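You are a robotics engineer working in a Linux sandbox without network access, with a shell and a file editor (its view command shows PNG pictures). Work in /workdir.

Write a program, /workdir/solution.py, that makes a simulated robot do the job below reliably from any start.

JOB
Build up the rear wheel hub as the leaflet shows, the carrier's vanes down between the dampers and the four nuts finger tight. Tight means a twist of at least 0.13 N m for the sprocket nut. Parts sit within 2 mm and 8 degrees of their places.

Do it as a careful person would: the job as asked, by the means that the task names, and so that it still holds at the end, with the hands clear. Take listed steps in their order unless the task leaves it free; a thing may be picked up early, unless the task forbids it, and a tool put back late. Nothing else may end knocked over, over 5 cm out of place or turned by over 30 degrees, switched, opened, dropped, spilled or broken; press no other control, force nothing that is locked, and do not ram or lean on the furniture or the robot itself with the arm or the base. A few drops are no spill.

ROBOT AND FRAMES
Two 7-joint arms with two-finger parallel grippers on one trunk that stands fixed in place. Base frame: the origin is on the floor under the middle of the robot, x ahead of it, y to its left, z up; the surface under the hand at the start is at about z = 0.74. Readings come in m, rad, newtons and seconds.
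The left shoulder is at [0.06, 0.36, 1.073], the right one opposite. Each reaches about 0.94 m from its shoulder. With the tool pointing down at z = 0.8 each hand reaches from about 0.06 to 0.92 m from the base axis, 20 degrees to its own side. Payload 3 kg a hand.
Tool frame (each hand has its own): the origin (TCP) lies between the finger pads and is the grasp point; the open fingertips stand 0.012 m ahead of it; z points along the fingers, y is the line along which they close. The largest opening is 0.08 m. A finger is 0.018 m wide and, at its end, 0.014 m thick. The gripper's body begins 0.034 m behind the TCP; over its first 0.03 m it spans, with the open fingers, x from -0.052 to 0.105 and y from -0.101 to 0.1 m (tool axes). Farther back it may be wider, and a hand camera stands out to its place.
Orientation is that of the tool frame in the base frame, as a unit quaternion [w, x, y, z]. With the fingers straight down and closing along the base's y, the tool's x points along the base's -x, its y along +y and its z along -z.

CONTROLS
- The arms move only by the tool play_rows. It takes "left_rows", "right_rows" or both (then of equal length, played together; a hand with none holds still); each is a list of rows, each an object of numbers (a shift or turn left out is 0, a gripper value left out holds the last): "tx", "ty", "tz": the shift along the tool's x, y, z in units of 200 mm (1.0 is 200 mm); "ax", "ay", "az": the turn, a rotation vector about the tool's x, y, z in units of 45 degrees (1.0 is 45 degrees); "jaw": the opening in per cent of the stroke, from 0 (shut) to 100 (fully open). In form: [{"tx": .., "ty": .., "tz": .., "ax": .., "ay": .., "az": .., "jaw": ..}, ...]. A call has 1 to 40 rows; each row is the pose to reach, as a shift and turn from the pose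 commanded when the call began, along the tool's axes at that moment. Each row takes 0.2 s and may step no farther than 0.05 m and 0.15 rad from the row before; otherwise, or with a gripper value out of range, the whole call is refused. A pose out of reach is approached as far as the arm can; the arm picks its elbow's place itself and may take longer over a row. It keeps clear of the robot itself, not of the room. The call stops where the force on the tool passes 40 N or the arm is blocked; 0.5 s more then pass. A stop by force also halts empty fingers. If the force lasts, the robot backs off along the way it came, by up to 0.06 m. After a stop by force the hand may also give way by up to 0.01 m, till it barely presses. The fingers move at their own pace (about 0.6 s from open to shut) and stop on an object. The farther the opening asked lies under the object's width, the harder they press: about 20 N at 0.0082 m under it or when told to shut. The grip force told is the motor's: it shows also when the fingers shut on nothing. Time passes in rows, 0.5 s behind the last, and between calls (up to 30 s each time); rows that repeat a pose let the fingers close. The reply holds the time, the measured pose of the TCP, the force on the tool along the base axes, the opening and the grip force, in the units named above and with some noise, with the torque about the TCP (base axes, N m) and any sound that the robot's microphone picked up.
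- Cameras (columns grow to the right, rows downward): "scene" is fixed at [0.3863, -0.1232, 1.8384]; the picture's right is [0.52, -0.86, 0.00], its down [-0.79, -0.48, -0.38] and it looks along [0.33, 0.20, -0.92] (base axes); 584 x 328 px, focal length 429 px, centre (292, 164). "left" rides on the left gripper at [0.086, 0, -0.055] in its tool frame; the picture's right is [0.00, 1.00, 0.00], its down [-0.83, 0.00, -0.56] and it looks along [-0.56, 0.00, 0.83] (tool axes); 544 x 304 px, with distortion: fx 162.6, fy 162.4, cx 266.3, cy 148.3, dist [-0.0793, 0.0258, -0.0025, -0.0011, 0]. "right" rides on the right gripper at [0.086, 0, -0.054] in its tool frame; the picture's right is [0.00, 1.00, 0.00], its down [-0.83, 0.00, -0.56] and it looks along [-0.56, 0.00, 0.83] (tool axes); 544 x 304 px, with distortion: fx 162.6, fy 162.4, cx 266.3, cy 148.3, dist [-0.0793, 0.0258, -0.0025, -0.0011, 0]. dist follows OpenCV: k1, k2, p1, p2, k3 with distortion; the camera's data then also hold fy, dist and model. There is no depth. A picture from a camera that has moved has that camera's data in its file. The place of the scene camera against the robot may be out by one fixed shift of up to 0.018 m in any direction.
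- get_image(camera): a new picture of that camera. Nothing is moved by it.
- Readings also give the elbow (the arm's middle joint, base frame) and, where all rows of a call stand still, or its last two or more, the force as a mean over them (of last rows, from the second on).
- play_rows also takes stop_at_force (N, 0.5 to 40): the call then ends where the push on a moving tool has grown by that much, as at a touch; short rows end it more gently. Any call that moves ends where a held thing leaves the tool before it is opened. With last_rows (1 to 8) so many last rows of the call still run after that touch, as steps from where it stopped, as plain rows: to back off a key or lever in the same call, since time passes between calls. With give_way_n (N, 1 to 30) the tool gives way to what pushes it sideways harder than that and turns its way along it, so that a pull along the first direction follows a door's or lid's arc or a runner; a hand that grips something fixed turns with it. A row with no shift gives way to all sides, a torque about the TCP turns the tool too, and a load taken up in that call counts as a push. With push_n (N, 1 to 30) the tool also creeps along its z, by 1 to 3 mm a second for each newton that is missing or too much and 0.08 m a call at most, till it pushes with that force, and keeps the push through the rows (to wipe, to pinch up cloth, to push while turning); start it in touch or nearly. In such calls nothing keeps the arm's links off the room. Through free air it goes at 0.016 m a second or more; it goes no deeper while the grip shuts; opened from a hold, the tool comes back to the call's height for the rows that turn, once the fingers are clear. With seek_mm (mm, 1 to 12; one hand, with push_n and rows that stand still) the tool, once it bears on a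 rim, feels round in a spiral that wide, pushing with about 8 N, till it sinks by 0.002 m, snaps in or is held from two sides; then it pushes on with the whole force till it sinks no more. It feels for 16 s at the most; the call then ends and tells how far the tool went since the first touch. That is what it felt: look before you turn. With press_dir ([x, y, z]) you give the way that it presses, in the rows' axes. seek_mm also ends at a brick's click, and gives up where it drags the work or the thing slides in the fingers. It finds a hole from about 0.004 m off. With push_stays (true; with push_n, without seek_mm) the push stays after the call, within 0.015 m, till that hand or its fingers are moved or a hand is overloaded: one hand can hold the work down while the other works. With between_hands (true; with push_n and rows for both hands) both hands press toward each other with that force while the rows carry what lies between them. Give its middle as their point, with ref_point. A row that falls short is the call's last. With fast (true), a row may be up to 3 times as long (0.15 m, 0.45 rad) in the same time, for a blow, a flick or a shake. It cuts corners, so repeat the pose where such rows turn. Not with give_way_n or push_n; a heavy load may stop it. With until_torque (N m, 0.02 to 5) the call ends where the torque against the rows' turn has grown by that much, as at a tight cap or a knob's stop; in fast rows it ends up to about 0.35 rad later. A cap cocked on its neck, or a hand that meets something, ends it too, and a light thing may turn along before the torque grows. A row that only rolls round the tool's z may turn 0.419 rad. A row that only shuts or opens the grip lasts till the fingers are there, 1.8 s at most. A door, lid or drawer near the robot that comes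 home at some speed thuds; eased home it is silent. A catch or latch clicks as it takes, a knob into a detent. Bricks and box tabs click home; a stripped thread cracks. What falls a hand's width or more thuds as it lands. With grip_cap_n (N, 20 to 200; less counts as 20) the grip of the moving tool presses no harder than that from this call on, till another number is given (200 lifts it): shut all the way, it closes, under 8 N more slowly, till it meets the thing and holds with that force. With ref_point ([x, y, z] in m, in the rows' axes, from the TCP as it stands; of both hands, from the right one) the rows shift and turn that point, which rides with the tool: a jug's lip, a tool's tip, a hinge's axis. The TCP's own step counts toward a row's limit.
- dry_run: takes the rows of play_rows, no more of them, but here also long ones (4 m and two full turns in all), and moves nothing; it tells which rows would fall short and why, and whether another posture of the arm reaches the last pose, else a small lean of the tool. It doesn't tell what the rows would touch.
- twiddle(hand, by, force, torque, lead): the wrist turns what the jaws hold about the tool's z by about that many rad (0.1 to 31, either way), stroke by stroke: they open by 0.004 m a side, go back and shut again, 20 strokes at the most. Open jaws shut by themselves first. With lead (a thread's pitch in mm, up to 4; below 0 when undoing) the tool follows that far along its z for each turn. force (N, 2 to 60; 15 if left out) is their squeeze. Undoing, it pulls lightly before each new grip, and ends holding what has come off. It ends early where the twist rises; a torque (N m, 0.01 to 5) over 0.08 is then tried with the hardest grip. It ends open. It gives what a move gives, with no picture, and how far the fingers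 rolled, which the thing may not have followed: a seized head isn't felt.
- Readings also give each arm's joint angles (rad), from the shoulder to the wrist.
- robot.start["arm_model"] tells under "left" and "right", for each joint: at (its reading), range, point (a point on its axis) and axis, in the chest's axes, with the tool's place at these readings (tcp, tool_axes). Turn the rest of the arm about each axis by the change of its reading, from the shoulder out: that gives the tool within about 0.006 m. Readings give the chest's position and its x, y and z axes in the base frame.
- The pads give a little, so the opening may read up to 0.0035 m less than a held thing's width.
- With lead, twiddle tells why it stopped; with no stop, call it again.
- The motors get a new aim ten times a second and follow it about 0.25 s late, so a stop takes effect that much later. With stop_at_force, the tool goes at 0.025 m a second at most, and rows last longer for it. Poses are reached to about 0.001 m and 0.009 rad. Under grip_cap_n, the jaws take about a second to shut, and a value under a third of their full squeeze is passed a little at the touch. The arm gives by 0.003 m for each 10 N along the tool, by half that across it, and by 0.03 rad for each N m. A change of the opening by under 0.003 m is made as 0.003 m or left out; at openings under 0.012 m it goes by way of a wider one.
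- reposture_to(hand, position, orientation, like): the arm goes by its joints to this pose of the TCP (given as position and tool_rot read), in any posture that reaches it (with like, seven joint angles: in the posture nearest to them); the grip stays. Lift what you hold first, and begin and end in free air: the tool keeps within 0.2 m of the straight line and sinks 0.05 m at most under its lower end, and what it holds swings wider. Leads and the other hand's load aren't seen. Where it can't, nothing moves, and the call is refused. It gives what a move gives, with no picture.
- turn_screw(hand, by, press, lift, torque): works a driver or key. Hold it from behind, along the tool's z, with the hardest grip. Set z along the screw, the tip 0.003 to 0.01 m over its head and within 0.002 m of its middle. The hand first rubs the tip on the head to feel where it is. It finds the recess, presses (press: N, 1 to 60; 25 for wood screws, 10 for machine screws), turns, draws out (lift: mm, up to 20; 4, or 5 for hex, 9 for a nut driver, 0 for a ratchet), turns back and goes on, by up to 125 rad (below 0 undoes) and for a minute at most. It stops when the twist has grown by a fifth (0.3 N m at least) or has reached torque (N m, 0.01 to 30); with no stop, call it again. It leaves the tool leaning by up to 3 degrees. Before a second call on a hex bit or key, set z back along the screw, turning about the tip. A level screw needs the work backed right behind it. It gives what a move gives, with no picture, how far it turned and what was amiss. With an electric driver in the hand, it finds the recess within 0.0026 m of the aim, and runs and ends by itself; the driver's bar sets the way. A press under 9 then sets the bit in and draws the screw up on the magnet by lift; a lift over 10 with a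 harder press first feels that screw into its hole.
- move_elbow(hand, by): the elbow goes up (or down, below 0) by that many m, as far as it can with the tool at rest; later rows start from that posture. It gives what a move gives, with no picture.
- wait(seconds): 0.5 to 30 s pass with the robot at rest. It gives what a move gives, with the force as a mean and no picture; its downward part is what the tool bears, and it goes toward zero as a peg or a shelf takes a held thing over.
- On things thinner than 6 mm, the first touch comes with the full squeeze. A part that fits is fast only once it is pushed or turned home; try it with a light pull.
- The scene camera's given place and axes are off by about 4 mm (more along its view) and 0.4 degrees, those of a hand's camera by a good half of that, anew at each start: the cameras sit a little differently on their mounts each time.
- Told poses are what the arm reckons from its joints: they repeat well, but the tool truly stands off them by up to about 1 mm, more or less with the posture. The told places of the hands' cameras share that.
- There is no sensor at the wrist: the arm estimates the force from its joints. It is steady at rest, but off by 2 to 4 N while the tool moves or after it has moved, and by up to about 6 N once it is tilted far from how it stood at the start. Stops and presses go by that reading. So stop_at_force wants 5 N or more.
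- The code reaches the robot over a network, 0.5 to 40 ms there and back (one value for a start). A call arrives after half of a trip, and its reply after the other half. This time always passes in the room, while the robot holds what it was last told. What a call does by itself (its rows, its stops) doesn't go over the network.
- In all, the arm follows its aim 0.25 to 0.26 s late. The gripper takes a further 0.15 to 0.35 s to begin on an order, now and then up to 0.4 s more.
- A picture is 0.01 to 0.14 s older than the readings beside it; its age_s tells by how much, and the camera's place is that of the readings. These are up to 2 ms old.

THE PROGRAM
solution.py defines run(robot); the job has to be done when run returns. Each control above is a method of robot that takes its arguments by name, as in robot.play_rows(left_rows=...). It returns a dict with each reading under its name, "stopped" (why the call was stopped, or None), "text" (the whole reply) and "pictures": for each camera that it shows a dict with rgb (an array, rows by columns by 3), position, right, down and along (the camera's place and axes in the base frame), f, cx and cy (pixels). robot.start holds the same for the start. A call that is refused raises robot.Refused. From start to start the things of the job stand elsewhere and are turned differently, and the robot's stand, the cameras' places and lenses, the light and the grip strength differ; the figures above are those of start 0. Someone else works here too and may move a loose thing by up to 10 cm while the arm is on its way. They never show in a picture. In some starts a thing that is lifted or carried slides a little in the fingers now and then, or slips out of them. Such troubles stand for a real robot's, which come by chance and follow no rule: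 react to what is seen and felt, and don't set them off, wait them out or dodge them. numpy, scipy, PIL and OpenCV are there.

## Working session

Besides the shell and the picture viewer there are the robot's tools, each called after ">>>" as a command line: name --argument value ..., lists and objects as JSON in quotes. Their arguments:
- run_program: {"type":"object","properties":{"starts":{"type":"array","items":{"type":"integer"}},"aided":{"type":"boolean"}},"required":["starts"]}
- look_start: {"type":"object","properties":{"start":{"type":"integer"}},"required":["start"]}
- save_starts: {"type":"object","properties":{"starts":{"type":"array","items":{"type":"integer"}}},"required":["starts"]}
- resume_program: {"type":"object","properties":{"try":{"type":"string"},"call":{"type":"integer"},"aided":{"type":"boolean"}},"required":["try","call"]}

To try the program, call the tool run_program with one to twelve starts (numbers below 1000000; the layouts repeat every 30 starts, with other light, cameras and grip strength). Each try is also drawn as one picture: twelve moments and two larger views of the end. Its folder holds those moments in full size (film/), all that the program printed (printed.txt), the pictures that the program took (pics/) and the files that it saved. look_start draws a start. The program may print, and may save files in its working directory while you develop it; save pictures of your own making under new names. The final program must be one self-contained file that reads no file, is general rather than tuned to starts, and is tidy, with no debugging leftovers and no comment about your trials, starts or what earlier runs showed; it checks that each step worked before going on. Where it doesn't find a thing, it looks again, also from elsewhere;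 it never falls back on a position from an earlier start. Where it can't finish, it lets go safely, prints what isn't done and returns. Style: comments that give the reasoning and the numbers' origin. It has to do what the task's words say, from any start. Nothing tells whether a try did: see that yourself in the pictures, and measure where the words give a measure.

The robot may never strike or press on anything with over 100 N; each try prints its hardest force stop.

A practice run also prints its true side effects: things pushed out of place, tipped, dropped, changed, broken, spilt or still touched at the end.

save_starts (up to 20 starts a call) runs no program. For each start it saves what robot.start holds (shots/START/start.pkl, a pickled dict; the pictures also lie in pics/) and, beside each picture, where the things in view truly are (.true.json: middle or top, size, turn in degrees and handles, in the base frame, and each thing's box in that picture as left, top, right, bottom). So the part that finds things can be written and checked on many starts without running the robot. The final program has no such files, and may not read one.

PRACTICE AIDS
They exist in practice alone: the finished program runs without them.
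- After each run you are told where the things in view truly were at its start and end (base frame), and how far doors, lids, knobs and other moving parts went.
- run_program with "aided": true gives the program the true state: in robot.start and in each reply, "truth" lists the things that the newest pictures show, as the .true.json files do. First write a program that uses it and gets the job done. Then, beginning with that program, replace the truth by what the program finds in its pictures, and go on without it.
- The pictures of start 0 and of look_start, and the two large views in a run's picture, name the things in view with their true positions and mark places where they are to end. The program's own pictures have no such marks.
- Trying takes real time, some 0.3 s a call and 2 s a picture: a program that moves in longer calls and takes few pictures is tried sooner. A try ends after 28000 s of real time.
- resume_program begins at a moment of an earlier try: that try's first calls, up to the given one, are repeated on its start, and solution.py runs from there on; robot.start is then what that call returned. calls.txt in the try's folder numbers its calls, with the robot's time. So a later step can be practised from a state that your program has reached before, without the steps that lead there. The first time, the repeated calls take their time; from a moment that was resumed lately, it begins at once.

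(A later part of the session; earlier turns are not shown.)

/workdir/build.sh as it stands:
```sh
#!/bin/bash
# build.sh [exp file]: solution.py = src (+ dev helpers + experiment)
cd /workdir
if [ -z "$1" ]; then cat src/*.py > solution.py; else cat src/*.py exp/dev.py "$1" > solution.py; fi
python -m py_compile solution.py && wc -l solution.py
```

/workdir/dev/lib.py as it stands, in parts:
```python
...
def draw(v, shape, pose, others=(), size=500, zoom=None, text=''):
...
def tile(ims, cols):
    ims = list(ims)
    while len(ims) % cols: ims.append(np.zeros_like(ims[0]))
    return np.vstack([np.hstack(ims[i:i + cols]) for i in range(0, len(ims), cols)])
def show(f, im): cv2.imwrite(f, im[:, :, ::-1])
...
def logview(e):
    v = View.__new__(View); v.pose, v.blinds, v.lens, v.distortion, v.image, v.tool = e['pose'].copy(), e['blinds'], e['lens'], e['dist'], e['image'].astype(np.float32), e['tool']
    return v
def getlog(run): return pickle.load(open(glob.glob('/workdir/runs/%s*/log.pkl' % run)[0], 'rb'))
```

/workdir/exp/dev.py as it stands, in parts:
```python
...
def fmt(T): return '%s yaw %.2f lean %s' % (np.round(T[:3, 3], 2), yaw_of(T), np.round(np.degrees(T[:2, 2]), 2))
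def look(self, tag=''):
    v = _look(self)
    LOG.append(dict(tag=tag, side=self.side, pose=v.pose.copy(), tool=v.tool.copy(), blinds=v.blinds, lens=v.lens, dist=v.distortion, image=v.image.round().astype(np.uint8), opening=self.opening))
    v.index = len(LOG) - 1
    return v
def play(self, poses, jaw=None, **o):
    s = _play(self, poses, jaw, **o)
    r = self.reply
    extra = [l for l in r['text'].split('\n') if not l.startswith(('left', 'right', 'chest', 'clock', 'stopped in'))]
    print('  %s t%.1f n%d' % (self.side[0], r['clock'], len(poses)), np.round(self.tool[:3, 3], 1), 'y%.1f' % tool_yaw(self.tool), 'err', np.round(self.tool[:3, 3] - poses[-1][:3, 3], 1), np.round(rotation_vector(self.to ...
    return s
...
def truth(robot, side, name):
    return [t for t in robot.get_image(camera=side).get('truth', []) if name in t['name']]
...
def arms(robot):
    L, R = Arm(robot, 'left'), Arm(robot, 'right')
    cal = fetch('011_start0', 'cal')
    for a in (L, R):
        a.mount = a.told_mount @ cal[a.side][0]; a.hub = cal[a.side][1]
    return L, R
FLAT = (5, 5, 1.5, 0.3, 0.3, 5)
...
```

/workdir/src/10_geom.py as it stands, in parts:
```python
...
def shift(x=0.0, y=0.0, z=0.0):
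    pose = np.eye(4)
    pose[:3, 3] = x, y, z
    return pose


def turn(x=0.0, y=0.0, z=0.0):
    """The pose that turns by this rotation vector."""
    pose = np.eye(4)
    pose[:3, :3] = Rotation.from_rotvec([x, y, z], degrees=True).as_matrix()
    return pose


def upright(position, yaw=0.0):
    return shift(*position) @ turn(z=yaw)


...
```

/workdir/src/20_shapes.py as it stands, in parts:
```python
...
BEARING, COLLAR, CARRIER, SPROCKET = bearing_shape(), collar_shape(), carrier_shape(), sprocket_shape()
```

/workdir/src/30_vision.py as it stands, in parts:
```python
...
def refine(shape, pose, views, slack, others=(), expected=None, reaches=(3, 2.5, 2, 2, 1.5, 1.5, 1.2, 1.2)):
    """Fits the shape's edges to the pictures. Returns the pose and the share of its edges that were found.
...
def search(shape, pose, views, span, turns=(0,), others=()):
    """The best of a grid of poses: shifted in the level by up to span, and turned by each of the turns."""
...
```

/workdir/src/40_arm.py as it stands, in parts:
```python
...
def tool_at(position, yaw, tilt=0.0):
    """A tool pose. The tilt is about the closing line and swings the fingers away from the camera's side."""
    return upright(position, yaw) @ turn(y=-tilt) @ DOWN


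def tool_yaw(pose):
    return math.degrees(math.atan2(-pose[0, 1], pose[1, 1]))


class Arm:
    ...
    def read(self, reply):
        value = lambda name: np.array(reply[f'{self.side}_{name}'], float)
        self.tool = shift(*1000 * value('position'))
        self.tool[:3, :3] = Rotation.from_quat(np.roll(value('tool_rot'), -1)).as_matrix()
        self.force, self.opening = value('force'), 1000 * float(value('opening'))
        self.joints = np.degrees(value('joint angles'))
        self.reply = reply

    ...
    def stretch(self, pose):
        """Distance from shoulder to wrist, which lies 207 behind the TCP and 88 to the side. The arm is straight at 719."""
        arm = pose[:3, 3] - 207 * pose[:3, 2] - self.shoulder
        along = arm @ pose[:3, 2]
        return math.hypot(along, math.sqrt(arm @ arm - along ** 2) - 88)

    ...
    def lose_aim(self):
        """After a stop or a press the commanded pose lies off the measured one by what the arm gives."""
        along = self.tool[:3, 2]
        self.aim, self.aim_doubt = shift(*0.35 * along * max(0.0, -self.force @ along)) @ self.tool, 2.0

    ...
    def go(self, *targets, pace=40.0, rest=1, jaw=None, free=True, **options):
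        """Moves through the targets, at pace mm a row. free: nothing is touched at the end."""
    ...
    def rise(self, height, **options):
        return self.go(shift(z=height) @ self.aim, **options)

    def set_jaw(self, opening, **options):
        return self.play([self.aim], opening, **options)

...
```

```bash
cd /workdir; tail -n +14 runs/020_start0/printed.txt | sed -e 's/err \[[^]]*\] \[[^]]*\]//' | cut -c1-200
```

```text
  l t1011.0 n9 [733.   62.3 892.7] y21.0  F [-1.5 -0.8 -0.4] T [0.19, -0.17, -0.05] op 16.5/20   
see sprocket [679.07  61.98 828.83] yaw -0.01 lean [-0.02  0.04] 0.7439024390243902
  l t1012.6 n5 [732.8  62.1 862.2] y21.1  F [-1.9 -1.3  0.1] T [0.12, -0.11, -0.12] op 16.5/20   
  l t1014.9 n9 [733.6  62.2 855.5] y21.1  F [-1.1 -0.8  0.3] T [0.18, 0.03, -0.03] op 16.5/20 {'stop_at_force': 6} stopped in row 9 (left hand): the force on the tool changed by as much as was asked; 
nut top over sprocket 23.168951674895652 89.94181346349444
  l t1015.9 n2 [733.6  62.2 855.5] y21.1  F [-1.6 -0.6  2.3] T [0.16, 0.03, -0.02] op 16.5/20   
  l t1018.0 n8 [733.1  62.  854.8] y-159.0  F [-1.7 -0.3  3.5] T [0.12, -0.16, -0.17] op 16.5/20   
0 [   1.   54.   32.   77.  -30.   58. -120.]
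[('cket', [0.68, 0.063, 0.827], -90.0), ('nut', [0.734, 0.063, 0.846], -129.0), ('nut', [0.68, 0.117, 0.838], 12.0)]
  l t1019.5 n1 [733.1  62.1 853.7] y-158.9  F [-2.5 -0.6  0.9] T [0.2, -0.11, -0.18] op 24.6/0   
  l t1021.6 n8 [733.3  62.  853.9] y21.4  F [-1.5  0.7 -0.2] T [0.01, -0.12, -0.12] op 24.6/0   
  l t1022.3 n1 [733.5  61.2 855.1] y20.9  F [-1.1  0.5 -0.3] T [-0.06, -0.07, -0.04] op 24.6/0   
  l t1023.4 n1 [732.9  62.3 855.2] y20.4  F [-0.8  0.5  0.1] T [-0.01, -0.07, -0.02] op 16.5/20   
  l t1025.8 n8 [733.5  62.1 854.7] y-159.5  F [ 0.  -0.1  0.9] T [0.22, -0.03, -0.21] op 16.5/20   
1 [   1.   54.   33.   77.  -31.   58. -121.]
[('cket', [0.68, 0.063, 0.827], -90.0), ('nut', [0.734, 0.063, 0.846], 51.0), ('nut', [0.68, 0.117, 0.838], 12.0)]
  l t1026.9 n1 [733.4  62.  854.6] y-159.5  F [-0.8 -0.9  0.9] T [0.19, -0.03, -0.21] op 24.6/0   
  l t1029.0 n8 [733.4  62.5 854.2] y21.2  F [-1.3  0.3 -0.5] T [0.14, -0.12, -0.17] op 24.6/0   
  l t1029.8 n1 [733.2  61.9 854.4] y20.6  F [-1.3  0.  -0.4] T [0.14, -0.06, -0.25] op 24.6/0   
  l t1030.9 n1 [733.3  62.1 854.4] y20.6  F [-1.4  0.8 -0.4] T [0.09, -0.09, -0.26] op 16.5/20   
  l t1033.0 n8 [733.3  62.  853.8] y-159.5  F [ 0.1  0.5 -0.6] T [0.08, -0.17, -0.23] op 16.5/20   
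2 [   1.   54.   33.   77.  -31.   58. -120.]
  l t1034.4 n1 [733.2  61.9 853.7] y-159.5  F [-0.5 -0.1 -0.6] T [0.05, -0.08, -0.22] op 24.6/0   
  l t1036.7 n8 [732.9  61.1 853.3] y20.5  F [-1.6 -0.9  0.8] T [0.09, -0.08, 0.0] op 24.6/0   
  l t1037.4 n1 [732.9  61.4 853.3] y20.5  F [-1.5 -0.9  0.6] T [0.07, -0.08, -0.1] op 24.6/0   
  l t1038.6 n1 [732.4  62.3 853.5] y20.5  F [-0.9 -1.4  0.6] T [0.14, -0.14, -0.18] op 16.5/20   
  l t1040.7 n8 [733.6  62.3 852.6] y-159.7  F [ 1.4 -0.5  0.9] T [0.11, 0.16, -0.07] op 16.5/21   
3 [   1.   53.   32.   77.  -30.   57. -121.]
  l t1041.8 n1 [732.8  61.7 852.8] y-159.1  F [-0.5 -1.1  0.5] T [0.15, 0.09, -0.13] op 24.6/0   
  l t1044.0 n8 [732.9  62.2 852.6] y21.1  F [-1.6  0.1 -0.2] T [0.01, -0.08, -0.05] op 24.6/0   
  l t1044.8 n1 [732.9  61.7 852.8] y20.7  F [-1.2  0.   0.7] T [0.1, -0.12, -0.14] op 24.6/0   
  l t1045.9 n1 [733.4  61.9 852.6] y20.7  F [-1.1  1.8  0.8] T [0.01, -0.19, -0.07] op 16.5/20   
  l t1048.0 n8 [733.   61.8 852.4] y-159.5  F [-2.4  0.8  0.7] T [0.0, -0.19, -0.2] op 16.5/20   
4 [   1.   54.   32.   77.  -30.   58. -121.]
  l t1049.2 n1 [733.   61.8 852.5] y-159.4  F [-1.6  0.6  0.4] T [-0.03, -0.16, -0.2] op 24.6/0   
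  l t1051.3 n8 [733.9  62.1 852.5] y21.1  F [-0.9  0.1  0.2] T [0.06, 0.01, -0.15] op 24.6/0   
  l t1052.0 n1 [732.9  61.6 852.2] y20.5  F [-0.8  0.7  0.6] T [0.05, 0.14, -0.08] op 24.6/0   
  l t1053.1 n1 [733.1  62.  852.1] y20.5  F [-1.2  1.5  0.7] T [0.0, 0.09, -0.13] op 16.5/20   
  l t1055.3 n8 [733.3  62.1 851.5] y-159.5  F [-1.4  0.6  2. ] T [-0.02, -0.1, -0.07] op 16.5/20   
5 [   1.   54.   32.   77.  -30.   58. -121.]
  l t1056.4 n1 [733.3  62.  851.5] y-159.4  F [-1.7  0.3  1.9] T [-0.02, -0.1, -0.08] op 24.6/0   
  l t1058.5 n8 [733.4  61.4 851.3] y21.1  F [-0.7  0.8 -0.4] T [0.09, 0.05, -0.32] op 24.6/0   
  l t1059.2 n1 [733.3  61.7 851.1] y20.5  F [-0.6  0.9 -0.3] T [0.06, 0.01, -0.21] op 24.6/0   
  l t1060.4 n1 [732.5  62.1 850.9] y20.5  F [-1.1 -0.1  0.4] T [0.05, 0.03, -0.19] op 16.5/20   
  l t1062.5 n8 [733.6  62.3 850.6] y-159.6  F [3.1 1.1 0.4] T [0.13, 0.12, -0.11] op 16.5/20   
6 [   1.   54.   32.   77.  -31.   58. -121.]
  l t1063.6 n1 [732.6  61.9 850.5] y-159.6  F [-0.9 -0.8  1.3] T [0.25, 0.01, -0.19] op 24.6/0   
  l t1065.8 n8 [732.3  62.  850.2] y21.0  F [-1.4 -0.4 -0.5] T [0.05, -0.07, -0.05] op 24.6/0   
  l t1066.6 n1 [732.8  62.3 850.5] y20.7  F [-1.3 -0.2 -0.1] T [0.02, -0.06, -0.04] op 24.6/0   
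  l t1067.7 n1 [732.7  62.3 850.4] y20.7  F [-1.6  0.  -0.2] T [0.03, -0.08, -0.04] op 16.5/20   
  l t1069.8 n8 [733.2  62.4 849.8] y-159.4  F [-0.4 -0.5 -0.5] T [0.2, -0.02, -0.14] op 16.5/20   
7 [   1.   54.   32.   77.  -31.   58. -120.]
  l t1071.0 n1 [733.2  62.3 849.8] y-159.3  F [-1.1 -0.8 -0.7] T [0.21, -0.03, -0.13] op 24.6/0   
  l t1073.1 n8 [733.3  62.2 849.7] y21.1  F [-0.9  0.   0.2] T [0.07, -0.11, -0.08] op 24.6/0   
  l t1073.8 n1 [733.2  62.2 849.6] y20.8  F [-0.7 -0.1  0.7] T [0.17, -0.11, -0.16] op 24.6/0   
  l t1074.9 n1 [733.2  62.3 849.6] y20.9  F [-0.7  0.4  0.7] T [0.13, -0.18, -0.12] op 16.5/20   
  l t1077.1 n8 [732.9  62.  848.9] y-159.3  F [-0.2 -0.5  1.4] T [0.03, 0.05, -0.22] op 16.5/20   
8 [   1.   54.   32.   77.  -31.   58. -120.]
  l t1078.5 n1 [732.9  62.  848.9] y-159.3  F [-0.4 -1.   1.3] T [0.05, 0.04, -0.2] op 24.6/0   
  l t1080.7 n8 [733.5  61.5 848.9] y20.9  F [-1.1  0.1  1. ] T [-0.03, -0.04, -0.08] op 24.6/0   
  l t1081.4 n1 [733.6  62.  848.8] y20.6  F [-0.6  0.2  1.1] T [-0.05, 0.1, -0.09] op 24.6/0   
  l t1082.6 n1 [733.5  62.3 848.8] y20.6  F [2.  0.1 1. ] T [0.07, 0.03, -0.08] op 16.5/20   
  l t1084.7 n8 [732.5  62.2 848.1] y-159.6  F [-3.1 -1.2  0. ] T [0.25, -0.06, -0.07] op 16.5/20   
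9 [   1.   54.   32.   77.  -31.   57. -120.]
  l t1085.8 n1 [732.5  62.1 848.2] y-159.4  F [-2.8 -1.7  0. ] T [0.23, -0.08, -0.08] op 24.6/0   
  l t1088.0 n8 [732.8  62.2 848.3] y21.1  F [-0.8  0.5  0.1] T [0.0, 0.02, -0.23] op 24.6/0   
  l t1088.7 n1 [732.8  62.5 848.1] y20.6  F [-1.   0.5  0.2] T [0.08, -0.04, -0.25] op 24.6/0   
  l t1089.8 n1 [732.8  62.5 848.1] y20.6  F [-0.7  0.4  0.3] T [0.08, -0.03, -0.26] op 16.5/20   
  l t1091.9 n8 [733.3  62.5 847.6] y-159.7  F [-1.9 -0.9 -1.1] T [0.21, -0.32, -0.27] op 16.5/20   
10 [   1.   54.   32.   77.  -31.   58. -121.]
[('cket', [0.679, 0.063, 0.827], -90.0), ('nut', [0.734, 0.063, 0.839], -130.0), ('nut', [0.68, 0.117, 0.838], 12.0)]
  l t1093.4 n1 [733.3  62.4 847.5] y-159.5  F [-2.3 -1.4 -1. ] T [0.18, -0.26, -0.27] op 24.6/0   
  l t1095.6 n8 [732.9  62.1 847.2] y21.0  F [-1.5 -0.8 -0.5] T [0.2, -0.1, -0.03] op 24.6/0   
  l t1096.3 n1 [733.1  62.2 847.4] y20.6  F [-1.4 -0.9 -0.1] T [0.2, -0.01, -0.04] op 24.6/0   
  l t1097.5 n1 [733.1  62.4 847.4] y20.6  F [-1.4 -0.2  0. ] T [0.23, 0.0, -0.07] op 16.5/20   
  l t1099.6 n8 [733.1  62.2 846.6] y-159.4  F [ 0.3 -0.9 -1.4] T [0.31, 0.17, -0.16] op 16.5/20   
11 [   1.   54.   32.   77.  -31.   57. -120.]
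[('cket', [0.679, 0.063, 0.827], -90.0), ('nut', [0.734, 0.063, 0.838], 51.0), ('nut', [0.68, 0.117, 0.838], 12.0)]
  l t1101.0 n1 [733.1  62.1 846.6] y-159.4  F [ 0.1 -1.3 -1.4] T [0.3, 0.16, -0.14] op 24.6/0   
  l t1103.2 n8 [733.3  62.1 846.4] y21.1  F [-0.7 -0.4 -0.9] T [0.08, 0.02, -0.13] op 24.6/0   
  l t1103.9 n1 [733.2  62.2 846.5] y20.8  F [-0.6 -0.4 -1. ] T [0.15, 0.07, -0.09] op 24.6/0   
  l t1105.2 n1 [733.2  62.3 846.5] y20.8  F [-0.8 -0.3 -1. ] T [0.16, 0.06, -0.09] op 16.5/20   
  l t1107.4 n8 [733.2  62.2 846.2] y-159.6  F [ 0.9 -0.9  0.3] T [0.41, -0.06, -0.33] op 18.4/20   
12 [   1.   54.   32.   77.  -31.   57. -120.]
[('cket', [0.68, 0.063, 0.827], -90.0), ('nut', [0.734, 0.063, 0.838], 35.0), ('nut', [0.68, 0.117, 0.838], 12.0)]
  l t1108.8 n1 [733.2  62.2 846.2] y-159.5  F [-0.5 -1.7 -0.2] T [0.31, -0.01, -0.13] op 25.4/0   
  l t1111.1 n8 [733.3  61.9 846.3] y21.0  F [-1.9 -0.7 -0.4] T [0.26, -0.11, -0.2] op 25.4/0   
  l t1111.8 n1 [733.2  62.2 846.1] y20.6  F [-1.8 -0.3 -0.4] T [0.19, -0.07, -0.19] op 25.4/0   
  l t1112.9 n1 [733.2  62.5 845.8] y20.6  F [-1.3 -0.5 -0.8] T [0.27, -0.29, -0.24] op 18.4/20   
  l t1115.0 n8 [732.8  62.1 845.3] y-159.8  F [-1.4  0.3  0.5] T [0.07, 0.06, -0.33] op 18.4/20   
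13 [   1.   54.   32.   77.  -31.   58. -121.]
[('cket', [0.68, 0.063, 0.827], -90.0), ('nut', [0.734, 0.063, 0.838], 34.0), ('nut', [0.68, 0.117, 0.838], 12.0)]
  l t1116.5 n1 [732.8  62.  845.3] y-159.2  F [-0.6  0.   0.3] T [0.07, 0.05, -0.17] op 25.4/0   
  l t1118.7 n8 [732.6  61.9 844.9] y20.9  F [-1.  -0.7  1.2] T [0.08, -0.12, -0.16] op 25.4/0   
  l t1119.5 n1 [733.3  62.4 845.8] y20.6  F [-1.6 -0.7  1.3] T [0.02, -0.28, -0.19] op 25.4/0   
  l t1120.6 n1 [733.2  62.3 845.7] y20.6  F [-1.7 -0.6  1.4] T [0.02, -0.29, -0.22] op 18.4/20   
  l t1121.5 n1 [733.2  62.3 845.8] y20.6  F [-1.5 -0.6  1.4] T [0.01, -0.28, -0.22] op 26.2/0   
nut [733.8   61.94 843.  ] yaw 3.74 lean [-0.03 -0.01] 0.7
[('cket', [0.68, 0.063, 0.827], -90.0), ('nut', [0.734, 0.063, 0.838], 34.0), ('nut', [0.68, 0.117, 0.838], 12.0)]
  l t1123.0 n4 [733.3  62.4 846.1] y3.3  F [-0.7 -1.4  0.8] T [0.31, 0.04, -0.09] op 26.2/0   
  l t1123.9 n1 [733.3  62.4 846.1] y3.4  F [-0.4 -1.5  0.7] T [0.28, 0.0, -0.05] op 16.7/20   
  l t1124.8 n2 [733.3  62.3 846.1] y3.4  F [-0.6 -1.6  0.8] T [0.35, 0.05, -0.04] op 16.7/20   
  l t1125.9 n3 [733.5  62.3 846.1] y-0.2  F [-0.8 -1.2  0. ] T [0.03, -0.01, -0.04] op 17.0/20   
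  l t1127.1 n3 [733.5  62.2 846.1] y-4.2  F [-1.  -0.8 -0.3] T [0.09, -0.13, 0.01] op 17.5/20   
[('cket', [0.68, 0.063, 0.827], -90.0), ('nut', [0.734, 0.063, 0.838], 34.0), ('nut', [0.68, 0.117, 0.838], 12.0)]
  l t1128.2 n3 [733.4  62.3 846.1] y-8.3  F [-1.3 -0.9  0. ] T [0.1, -0.1, 0.05] op 17.8/20   
  l t1129.3 n3 [733.5  62.2 846.1] y-12.2  F [-0.6 -1.6  0.1] T [0.18, -0.09, 0.12] op 18.4/20   
[('cket', [0.68, 0.063, 0.827], -90.0), ('nut', [0.734, 0.063, 0.838], 33.0), ('nut', [0.68, 0.117, 0.838], 12.0)]
  l t1130.5 n3 [733.5  62.3 846.1] y-16.3  F [-1.  -1.2  0. ] T [0.27, -0.07, -0.09] op 18.6/20   
  l t1131.6 n3 [733.5  62.2 846.1] y-20.5  F [-0.6 -1.5  0.1] T [0.18, -0.04, 0.1] op 18.9/20   
  l t1132.8 n3 [733.5  62.2 846.1] y-24.4  F [-1.1 -1.7  0.2] T [0.19, -0.06, -0.05] op 18.9/20   
  l t1133.9 n3 [733.5  62.2 846.1] y-28.4  F [-1.7 -1.9 -0.2] T [0.14, -0.16, -0.05] op 18.9/20   
[('cket', [0.68, 0.063, 0.827], -90.0), ('nut', [0.734, 0.063, 0.838], 33.0), ('nut', [0.68, 0.117, 0.838], 12.0)]
  l t1135.0 n1 [733.5  62.2 846.1] y-28.6  F [-1.6 -1.8 -0.4] T [0.21, -0.24, -0.02] op 25.9/0   
  l t1136.0 n2 [733.5  62.2 846.2] y-28.6  F [-1.7 -1.8 -0.4] T [0.22, -0.24, -0.01] op 25.9/0   
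[('cket', [0.68, 0.063, 0.827], -90.0), ('nut', [0.734, 0.063, 0.838], 33.0), ('nut', [0.68, 0.117, 0.838], 12.0)]
  l t1136.7 n1 [733.5  62.2 846.2] y-28.6  F [-1.6 -1.8 -0.4] T [0.22, -0.24, -0.02] op 25.9/0   
nut [733.43  61.62 843.13] yaw 3.63 lean [-0.04  0.02] 0.55
[('cket', [0.68, 0.063, 0.827], -90.0), ('nut', [0.734, 0.063, 0.838], 33.0), ('nut', [0.68, 0.117, 0.838], 12.0)]
  l t1138.6 n6 [732.8  62.2 845.7] y3.6  F [0.  0.  0.9] T [0.05, 0.02, -0.14] op 25.9/0   
  l t1139.7 n1 [732.8  62.3 845.6] y3.6  F [-0.1  0.1  1.1] T [0.07, 0.05, -0.13] op 16.5/20   
  l t1140.7 n2 [732.8  62.3 845.6] y3.6  F [0.  0.1 0.9] T [0.07, 0.04, -0.12] op 16.5/20   
  l t1141.8 n3 [732.9  62.3 845.6] y-0.1  F [ 0.8 -0.4  0.9] T [0.07, 0.11, 0.14] op 17.0/20   
  l t1142.9 n3 [732.9  62.3 845.6] y-4.1  F [-0.1 -1.6  0.6] T [0.15, 0.02, -0.06] op 17.3/20   
[('cket', [0.68, 0.063, 0.827], -90.0), ('nut', [0.734, 0.063, 0.838], 33.0), ('nut', [0.68, 0.117, 0.838], 12.0)]
  l t1144.0 n3 [732.8  62.4 845.6] y-8.1  F [ 0.2  0.  -0.7] T [0.11, 0.11, 0.05] op 17.8/20   
  l t1145.5 n1 [732.6  62.2 845.4] y-8.7  F [ 0.  -0.6 -0.5] T [0.11, 0.15, -0.19] op 25.9/0   
  l t1146.4 n2 [732.6  62.2 845.4] y-8.7  F [ 0.1 -0.6 -0.5] T [0.11, 0.15, -0.21] op 25.9/0   
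  l t1147.5 n1 [732.6  62.2 845.4] y-8.6  F [-0.1 -0.5 -0.3] T [0.15, 0.12, -0.17] op 17.8/20   
  l t1148.5 n2 [732.6  62.2 845.4] y-8.6  F [ 0.  -0.4 -0.4] T [0.14, 0.13, -0.13] op 17.8/20   
  l t1149.6 n3 [732.7  62.2 845.4] y-12.2  F [-0.3 -1.6 -0.6] T [0.14, 0.03, 0.07] op 18.1/20   
[('cket', [0.68, 0.063, 0.827], -90.0), ('nut', [0.734, 0.063, 0.838], 32.0), ('nut', [0.68, 0.117, 0.838], 12.0)]
  l t1150.8 n3 [732.7  62.2 845.4] y-16.2  F [-0.2 -1.6 -0.9] T [0.23, -0.05, -0.02] op 18.6/20   
  l t1151.9 n3 [732.7  62.3 845.4] y-20.3  F [-0.6 -0.1 -0.3] T [0.02, 0.05, 0.0] op 18.6/20   
  l t1153.0 n3 [733.1  62.  845.5] y-24.4  F [-0.1  0.4  0.2] T [0.11, 0.1, 0.0] op 18.9/20   
  l t1154.1 n3 [733.5  62.1 845.5] y-28.4  F [-0.8 -0.1  0.6] T [-0.03, 0.03, -0.09] op 18.9/20   
[('cket', [0.68, 0.063, 0.827], -90.0), ('nut', [0.734, 0.063, 0.838], 32.0), ('nut', [0.68, 0.117, 0.838], 12.0)]
  l t1155.6 n1 [733.5  62.1 845.5] y-28.4  F [-0.9 -0.3  0.6] T [-0.02, 0.03, -0.16] op 25.9/0   
  l t1156.5 n2 [733.5  62.1 845.5] y-28.4  F [-0.9 -0.3  0.6] T [-0.04, 0.04, -0.16] op 25.9/0   
[('cket', [0.68, 0.063, 0.827], -90.0), ('nut', [0.734, 0.063, 0.838], 32.0), ('nut', [0.68, 0.117, 0.838], 12.0)]
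```

```bash
cd /workdir; python - <<'EOF'
import pickle,numpy as np
s=pickle.load(open('shots/0/start.pkl','rb'))
for side in ('left','right'):
    m=s['arm_model'][side]
    print(side,np.round(np.degrees(m['range'])).tolist(), np.round(np.degrees(m['at'])))
EOF
tail -1 runs/020_start0/calls.txt
cat > exp/e10.py <<'EOF'
def nuts(robot, side='left'):
    print([(t['name'][9:], t['centre'], t['yaw']) for t in truth(robot, side, 'sprocket') if t['centre'][2] > 0.825])
def spin(a, angle, sink, step=23.5, rest=0, **o):
    n = math.ceil(abs(angle) / step)
    return a.play([a.aim @ shift(z=sink * min(i, n) / n) @ turn(z=angle * min(i, n) / n) for i in range(1, n + 1 + rest)], **o)
def twiddle(a, **o):
    t0 = a.reply['clock']; z0 = a.tool[2, 3]
    a.read(a.robot.twiddle(hand=a.side, **o)); a.lose_aim()
    r = a.reply
    print('TW', o, 'dt %.1f' % (r['clock'] - t0), np.round(a.tool[:3, 3], 1), 'y%.1f' % tool_yaw(a.tool), 'dz %.2f' % (a.tool[2, 3] - z0), 'F', a.force, 'op %.1f' % a.opening, r['stopped'], r['fingers rolled'], r['strokes'])
def body_(robot):
    L, R = arms(robot)
    L.go(tool_at((733.3, 62.2, 846), 2))
    twiddle(L, by=1.0, lead=1.5, torque=0.15); nuts(robot)
    L.go(tool_at((733.3, 62.2, 846), 2))
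    twiddle(L, by=1.0, lead=1.5, torque=0.4, force=60); nuts(robot)
    L.set_jaw(26); L.rise(40)
    L.go(tool_at((679, 116.2, 886), 42)); L.rise(-40, pace=10)
    for i in range(2):
        L.set_jaw(0); spin(L, 120, 0, step=8); print(np.round(L.joints)); L.set_jaw(26); spin(L, -120, 0); print(np.round(L.joints)); nuts(robot)
    L.rise(60); L.go(tool_at((650, 400, 950), 0))
    for yaw in (-120, -90, -60, -30, 0, 30, 60, 90):
        L.go(tool_at((650, 360, 850), yaw)); print(yaw, np.round(L.joints))
    # collar
    c = upright((912, -254, 754))
    for tilt in (15, 20, 25, 30): print(tilt, R.stretch(tool_at((912, -254, 757), 7, tilt)), R.stretch(tool_at((912, -254, 800), 7, tilt)))
    R.go(tool_at((800, -260, 880), 7, 10), jaw=80)
    vs = []
    for p, yaw, tilt in (((880, -258, 820), 7, 20), ((905, -255, 790), 7, 25), ((890, -230, 790), 30, 25), ((890, -280, 790), -20, 25), ((870, -258, 790), 7, 10)):
        R.go(tool_at(p, yaw, tilt), rest=2); vs.append(R.look('collar'))
        print(fmt(refine(COLLAR, search(COLLAR, c, vs[-1:], 6), vs[-1:], FLAT)[0]))
    c, q = refine(COLLAR, search(COLLAR, c, vs, 6), vs, FLAT); print(fmt(c), q)
EOF
./build.sh exp/e10.py
```

```text
left [[-164.0, 164.0], [-99.0, 99.0], [-164.0, 164.0], [6.0, 174.0], [-164.0, 164.0], [-33.0, 179.0], [-209.0, 119.0]] [ -6. -28.   1. 142.   1.  66.  -5.]
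right [[-164.0, 164.0], [-99.0, 99.0], [-164.0, 164.0], [6.0, 174.0], [-164.0, 164.0], [-33.0, 179.0], [-209.0, 119.0]] [21.  9.  5. 96. -1. 75. 26.]
836 1156.5 s get_image
671 solution.py
```

>>> resume_program --try "020_start0" --call 836 --aided true

```text
start 0: the program ran to its end; ended at 1227 s after 42 calls; force stops 0; side effects: none; picture: runs/021_start0/film.png
truly, at the start (base frame, m): rear wheel hub middle [0.833, 0.059, 0.803], turned -89.0 degrees; wheel bearing middle [0.635, -0.308, 0.751], turned -4.0 degrees; rubber damper middle [0.627, 0.447, 0.756], turned 0.0 degrees; rubber damper middle [0.627, 0.379, 0.756], turned -6.0 degrees; rubber damper middle [0.627, 0.311, 0.756], turned 7.0 degrees; rubber damper middle [0.627, 0.243, 0.756], turned -2.0 degrees; rubber damper middle [0.695, 0.447, 0.756], turned 0.0 degrees; rubber damper middle [0.695, 0.379, 0.756], turned -6.0 degrees; rubber damper middle [0.695, 0.311, 0.756], turned 7.0 degrees; rubber damper middle [0.695, 0.243, 0.756], turned -2.0 degrees; sprocket carrier middle [0.676, -0.152, 0.767], turned -90.0 degrees; gold sprocket middle [0.805, -0.284, 0.767], turned -90.0 degrees; steel washer middle [0.825, 0.435, 0.753], turned -90.0 degrees; steel washer middle [0.825, 0.375, 0.753], turned -90.0 degrees; steel washer middle [0.825, 0.315, 0.753], turned -90.0 degrees; steel washer middle [0.825, 0.255, 0.753], turned -90.0 degrees
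truly, at the end (base frame, m): rear wheel hub middle [0.68, 0.063, 0.803], turned -89.0 degrees; sprocket carrier middle [0.68, 0.063, 0.823], turned -90.0 degrees; gold sprocket middle [0.68, 0.063, 0.827], turned -90.0 degrees; steel washer middle [0.68, 0.009, 0.831], turned -90.0 degrees; steel washer middle [0.626, 0.063, 0.831], turned -91.0 degrees; steel washer middle [0.679, 0.117, 0.831], turned -91.0 degrees; blue axle collar middle [0.912, -0.254, 0.747], turned -160.0 degrees; sprocket nut middle [0.763, 0.435, 0.749], turned -90.0 degrees; sprocket nut middle [0.763, 0.375, 0.749], turned -90.0 degrees; sprocket nut middle [0.734, 0.063, 0.838], turned 32.0 degrees; sprocket nut middle [0.68, 0.117, 0.838], turned 12.0 degrees; beige sprocket tray middle [0.75, -0.226, 0.755], turned -90.0 degrees; green damper tray middle [0.725, 0.345, 0.747], turned -90.0 degrees; rear hub leaflet middle [1.053, 0.003, 0.873], turned -90.0 degrees
.7 n5 [650.  359.3 850.3] y-89.8 err [ 0.  -0.7  0.3] [-0.1  0.1  0.2] F [ 0.  -0.1  0.2] T [0.07, 0.0, -0.09] op 26.7/0   
-90 [ -9.  26.   9. 119.  -7.  36. -85.]
  l t1209.2 n5 [649.9 360.1 850.1] y-60.2 err [-0.1  0.1  0.1] [-0.3  0.  -0.2] F [-1.4  1.3 -0.2] T [-0.03, -0.14, -0.25] op 26.7/0   
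-60 [ -4.  26.   4. 119.  -3.  36. -59.]
  l t1210.7 n5 [650.4 360.4 850.3] y-30.0 err [0.4 0.4 0.3] [-0.1  0.1 -0. ] F [ 0.2 -0.7  0. ] T [0.13, 0.06, -0.29] op 26.7/0   
-30 [  1.  26.  -1. 118.   1.  36. -31.]
  l t1212.2 n5 [650.  360.1 850.3] y0.1 err [0.  0.1 0.3] [ 0.1 -0.2  0.1] F [ 0.7 -0.4 -1.3] T [0.06, 0.1, -0.15] op 26.7/0   
0 [  7.  26.  -7. 119.   5.  35.  -3.]
  l t1213.8 n5 [650.  359.9 850. ] y30.1 err [ 0.  -0.1  0. ] [ 0.1 -0.2  0.1] F [-0.5 -1.9  0.7] T [0.36, 0.14, -0.08] op 26.7/0   
30 [ 12.  26. -12. 119.   9.  36.  24.]
  l t1215.3 n5 [650.  360.2 849.9] y59.9 err [ 0.   0.2 -0.1] [ 0.1 -0.2 -0.1] F [-1.4  0.1  0.4] T [0.06, -0.13, -0.14] op 26.7/0   
60 [ 17.  27. -17. 119.  13.  36.  51.]
  l t1216.8 n5 [650.1 360.2 850.2] y89.8 err [0.1 0.2 0.2] [ 0.1 -0.1 -0.2] F [-0.8 -0.6  1.1] T [0.21, 0.04, 0.01] op 26.7/0   
90 [ 24.  28. -24. 118.  18.  37.  78.]
15 733.254077086591 726.3409763092449
20 721.1873819282279 713.3892656660331
25 710.8851239859861 702.115647756672
30 702.5048629282995 692.6897406284997
  r t1218.7 n7 [ 799.8 -260.3  880.2] y6.8 err [-0.2 -0.3  0.2] [-0.3  0.2 -0.2] F [-2.3 -0.3 -1.1] T [-0.01, -0.41, -0.06] op 79.9/0   
  r t1220.3 n5 [ 880.  -257.5  819.9] y7.2 err [ 0.   0.5 -0.1] [ 0.4 -0.3  0.2] F [ 1.3 -2.4 -0.5] T [0.42, -0.08, -0.05] op 79.9/0   
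[ 914.23 -253.15  753.24] yaw -0.18 lean [-0.  0.]
  r t1221.5 n3 [ 905.4 -254.9  790.4] y7.2 err [0.4 0.1 0.4] [-0.2 -0.   0.2] F [-0.8 -0.8  2.1] T [0.15, -0.19, -0.06] op 79.9/0   
[ 913.76 -253.56  753.58] yaw -0.04 lean [-0.  0.]
  r t1223.1 n5 [ 890.6 -229.4  790.4] y29.8 err [0.6 0.6 0.4] [-0.2 -0.1 -0.2] F [-0.3 -2.7  1.8] T [0.37, -0.17, -0.09] op 79.9/0   
[ 915.52 -253.01  753.21] yaw 0.10 lean [-0.01 -0.02]
  r t1225.5 n9 [ 890.2 -280.1  789.9] y-20.0 err [ 0.2 -0.1 -0.1] [ 0.1  0.1 -0. ] F [-2.3 -0.1 -0.9] T [0.11, -0.39, -0.09] op 79.9/0   
[ 913.79 -253.63  753.57] yaw 0.05 lean [-0.01  0.02]
  r t1227.3 n6 [ 869.8 -258.2  790. ] y6.9 err [-0.2 -0.2  0. ] [ 0.1  0.1 -0.1] F [-0.6 -2.  -1.2] T [0.25, -0.22, -0.1] op 79.9/0   
[ 913.69 -253.39  753.33] yaw -0.13 lean [-0.  0.]
[ 913.96 -253.44  753.45] yaw -0.41 lean [-0.03  0.01] 0.44761904761904764
```

```bash
cd /workdir; cat runs/021_start0/printed.txt | sed -e 's/ F \[.*\] op/ op/' | cut -c1-200; cd dev; cat > t6.py <<'EOF'
from lib import *
vs = [logview(e) for e in getlog('021') if e['tag'] == 'collar']
c = upright((912, -254, 754)); c, q = refine(COLLAR, search(COLLAR, c, vs, 6), vs, (5,5,3,.3,.3,5)); print(fmt(c), q)
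show('../tmp/a.png', tile([draw(v, COLLAR, c, size=400) for v in vs], 3))
EOF
python t6.py
```

```text
  l t1158.2 n5 [732.8  61.9 846.3] y1.9 err [-0.5 -0.3  0.3] [-0.2 -0.1 -0.1] op 25.9/0   
TW {'by': 1.0, 'lead': 1.5, 'torque': 0.15} dt 11.0 [732.6  62.  846.2] y1.4 dz -0.10 op 26.7 the twist at the wrist rose to the torque asked for 0.017 2
[('cket', [0.68, 0.063, 0.827], -90.0), ('nut', [0.734, 0.063, 0.838], 32.0), ('nut', [0.68, 0.117, 0.838], 12.0)]
  l t1170.2 n2 [733.2  62.6 846.1] y1.9 err [-0.1  0.4  0.1] [ 0.  -0.1 -0.1] op 26.7/0   
TW {'by': 1.0, 'lead': 1.5, 'torque': 0.4, 'force': 60} dt 6.9 [733.2  62.2 846.3] y-55.4 dz 0.20 op 27.0 None 0.995 1
[('cket', [0.68, 0.063, 0.827], -90.0), ('nut', [0.734, 0.063, 0.838], 32.0), ('nut', [0.68, 0.117, 0.838], 13.0)]
  l t1177.8 n1 [733.2  62.3 846.3] y-55.4 err [0.  0.1 0. ] [0. 0. 0.] op 27.0/0   
  l t1178.8 n2 [732.8  61.7 886.6] y-55.4 err [-0.4 -0.5  0.3] [ 0. -0.  0.] op 27.0/0   
  l t1182.1 n14 [679.3 116.5 885.9] y41.9 err [ 0.3  0.3 -0.1] [ 0.  -0.1 -0.1] op 27.0/0   
  l t1183.7 n5 [679.  116.3 845.6] y41.9 err [-0.2 -0.1 -0.3] [ 0. -0. -0.] op 27.0/0   
  l t1184.8 n1 [679.1 116.2 845.6] y41.9 err [ 0.  -0.1 -0.2] [-0.   0.1 -0. ] op 16.5/20   
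  l t1188.3 n15 [679.2 115.8 845.5] y-77.8 err [ 0.1 -0.5 -0.3] [0.1 0.1 0.2] op 16.7/20   
[  3.  39.  20. 100. -18.  45. -45.]
  l t1189.4 n1 [678.7 116.7 845.7] y-77.8 err [-0.4  0.4 -0.1] [0.1 0.1 0.2] op 26.7/0   
  l t1191.2 n6 [679.6 116.5 845.7] y42.6 err [ 0.5  0.2 -0.1] [-0.3  0.1  0.6] op 26.7/0   
[ 23.  37.  -2. 100.   2.  43.  62.]
[('cket', [0.68, 0.063, 0.827], -90.0), ('nut', [0.734, 0.063, 0.838], 32.0), ('nut', [0.68, 0.117, 0.838], 12.0)]
  l t1192.3 n1 [678.8 116.5 845.2] y42.3 err [-0.3  0.2 -0.6] [-0.1  0.   0.3] op 16.5/20   
  l t1195.8 n15 [679.1 116.3 845.3] y-78.0 err [ 0.  -0.  -0.5] [-0.   0.2  0.1] op 16.7/20   
[  4.  39.  20. 100. -17.  45. -46.]
  l t1197.0 n1 [679.1 116.3 845.4] y-78.0 err [ 0.  -0.  -0.4] [-0.   0.2  0.1] op 26.7/0   
  l t1198.7 n6 [679.6 117.2 845.5] y42.7 err [ 0.5  0.9 -0.3] [-0.2 -0.   0.7] op 26.7/0   
[ 24.  37.  -3. 100.   3.  43.  62.]
[('cket', [0.68, 0.063, 0.827], -90.0), ('nut', [0.734, 0.063, 0.838], 32.0), ('nut', [0.68, 0.117, 0.838], 12.0)]
  l t1199.8 n3 [679.  116.4 905.7] y42.1 err [-0.1  0.1 -0.1] [-0.2 -0.1  0.1] op 26.7/0   
  l t1202.2 n9 [650.3 400.5 950. ] y-0.0 err [0.3 0.5 0. ] [ 0.1  0.2 -0. ] op 26.7/0   
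  l t1206.1 n17 [650.2 359.7 850.5] y-120.0 err [ 0.2 -0.3  0.5] [0.1 0.1 0. ] op 26.7/0   
-120 [ -14.   27.   14.  118.  -11.   36. -113.]
  l t1207.7 n5 [650.  359.3 850.3] y-89.8 err [ 0.  -0.7  0.3] [-0.1  0.1  0.2] op 26.7/0   
-90 [ -9.  26.   9. 119.  -7.  36. -85.]
  l t1209.2 n5 [649.9 360.1 850.1] y-60.2 err [-0.1  0.1  0.1] [-0.3  0.  -0.2] op 26.7/0   
-60 [ -4.  26.   4. 119.  -3.  36. -59.]
  l t1210.7 n5 [650.4 360.4 850.3] y-30.0 err [0.4 0.4 0.3] [-0.1  0.1 -0. ] op 26.7/0   
-30 [  1.  26.  -1. 118.   1.  36. -31.]
  l t1212.2 n5 [650.  360.1 850.3] y0.1 err [0.  0.1 0.3] [ 0.1 -0.2  0.1] op 26.7/0   
0 [  7.  26.  -7. 119.   5.  35.  -3.]
  l t1213.8 n5 [650.  359.9 850. ] y30.1 err [ 0.  -0.1  0. ] [ 0.1 -0.2  0.1] op 26.7/0   
30 [ 12.  26. -12. 119.   9.  36.  24.]
  l t1215.3 n5 [650.  360.2 849.9] y59.9 err [ 0.   0.2 -0.1] [ 0.1 -0.2 -0.1] op 26.7/0   
60 [ 17.  27. -17. 119.  13.  36.  51.]
  l t1216.8 n5 [650.1 360.2 850.2] y89.8 err [0.1 0.2 0.2] [ 0.1 -0.1 -0.2] op 26.7/0   
90 [ 24.  28. -24. 118.  18.  37.  78.]
15 733.254077086591 726.3409763092449
20 721.1873819282279 713.3892656660331
25 710.8851239859861 702.115647756672
30 702.5048629282995 692.6897406284997
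  r t1218.7 n7 [ 799.8 -260.3  880.2] y6.8 err [-0.2 -0.3  0.2] [-0.3  0.2 -0.2] op 79.9/0   
  r t1220.3 n5 [ 880.  -257.5  819.9] y7.2 err [ 0.   0.5 -0.1] [ 0.4 -0.3  0.2] op 79.9/0   
[ 914.23 -253.15  753.24] yaw -0.18 lean [-0.  0.]
  r t1221.5 n3 [ 905.4 -254.9  790.4] y7.2 err [0.4 0.1 0.4] [-0.2 -0.   0.2] op 79.9/0   
[ 913.76 -253.56  753.58] yaw -0.04 lean [-0.  0.]
  r t1223.1 n5 [ 890.6 -229.4  790.4] y29.8 err [0.6 0.6 0.4] [-0.2 -0.1 -0.2] op 79.9/0   
[ 915.52 -253.01  753.21] yaw 0.10 lean [-0.01 -0.02]
  r t1225.5 n9 [ 890.2 -280.1  789.9] y-20.0 err [ 0.2 -0.1 -0.1] [ 0.1  0.1 -0. ] op 79.9/0   
[ 913.79 -253.63  753.57] yaw 0.05 lean [-0.01  0.02]
  r t1227.3 n6 [ 869.8 -258.2  790. ] y6.9 err [-0.2 -0.2  0. ] [ 0.1  0.1 -0.1] op 79.9/0   
[ 913.69 -253.39  753.33] yaw -0.13 lean [-0.  0.]
[ 913.96 -253.44  753.45] yaw -0.41 lean [-0.03  0.01] 0.44761904761904764
[ 913.8  -253.47  753.53] yaw -0.18 lean [-0.04  0.01] 0.4380952380952381
```

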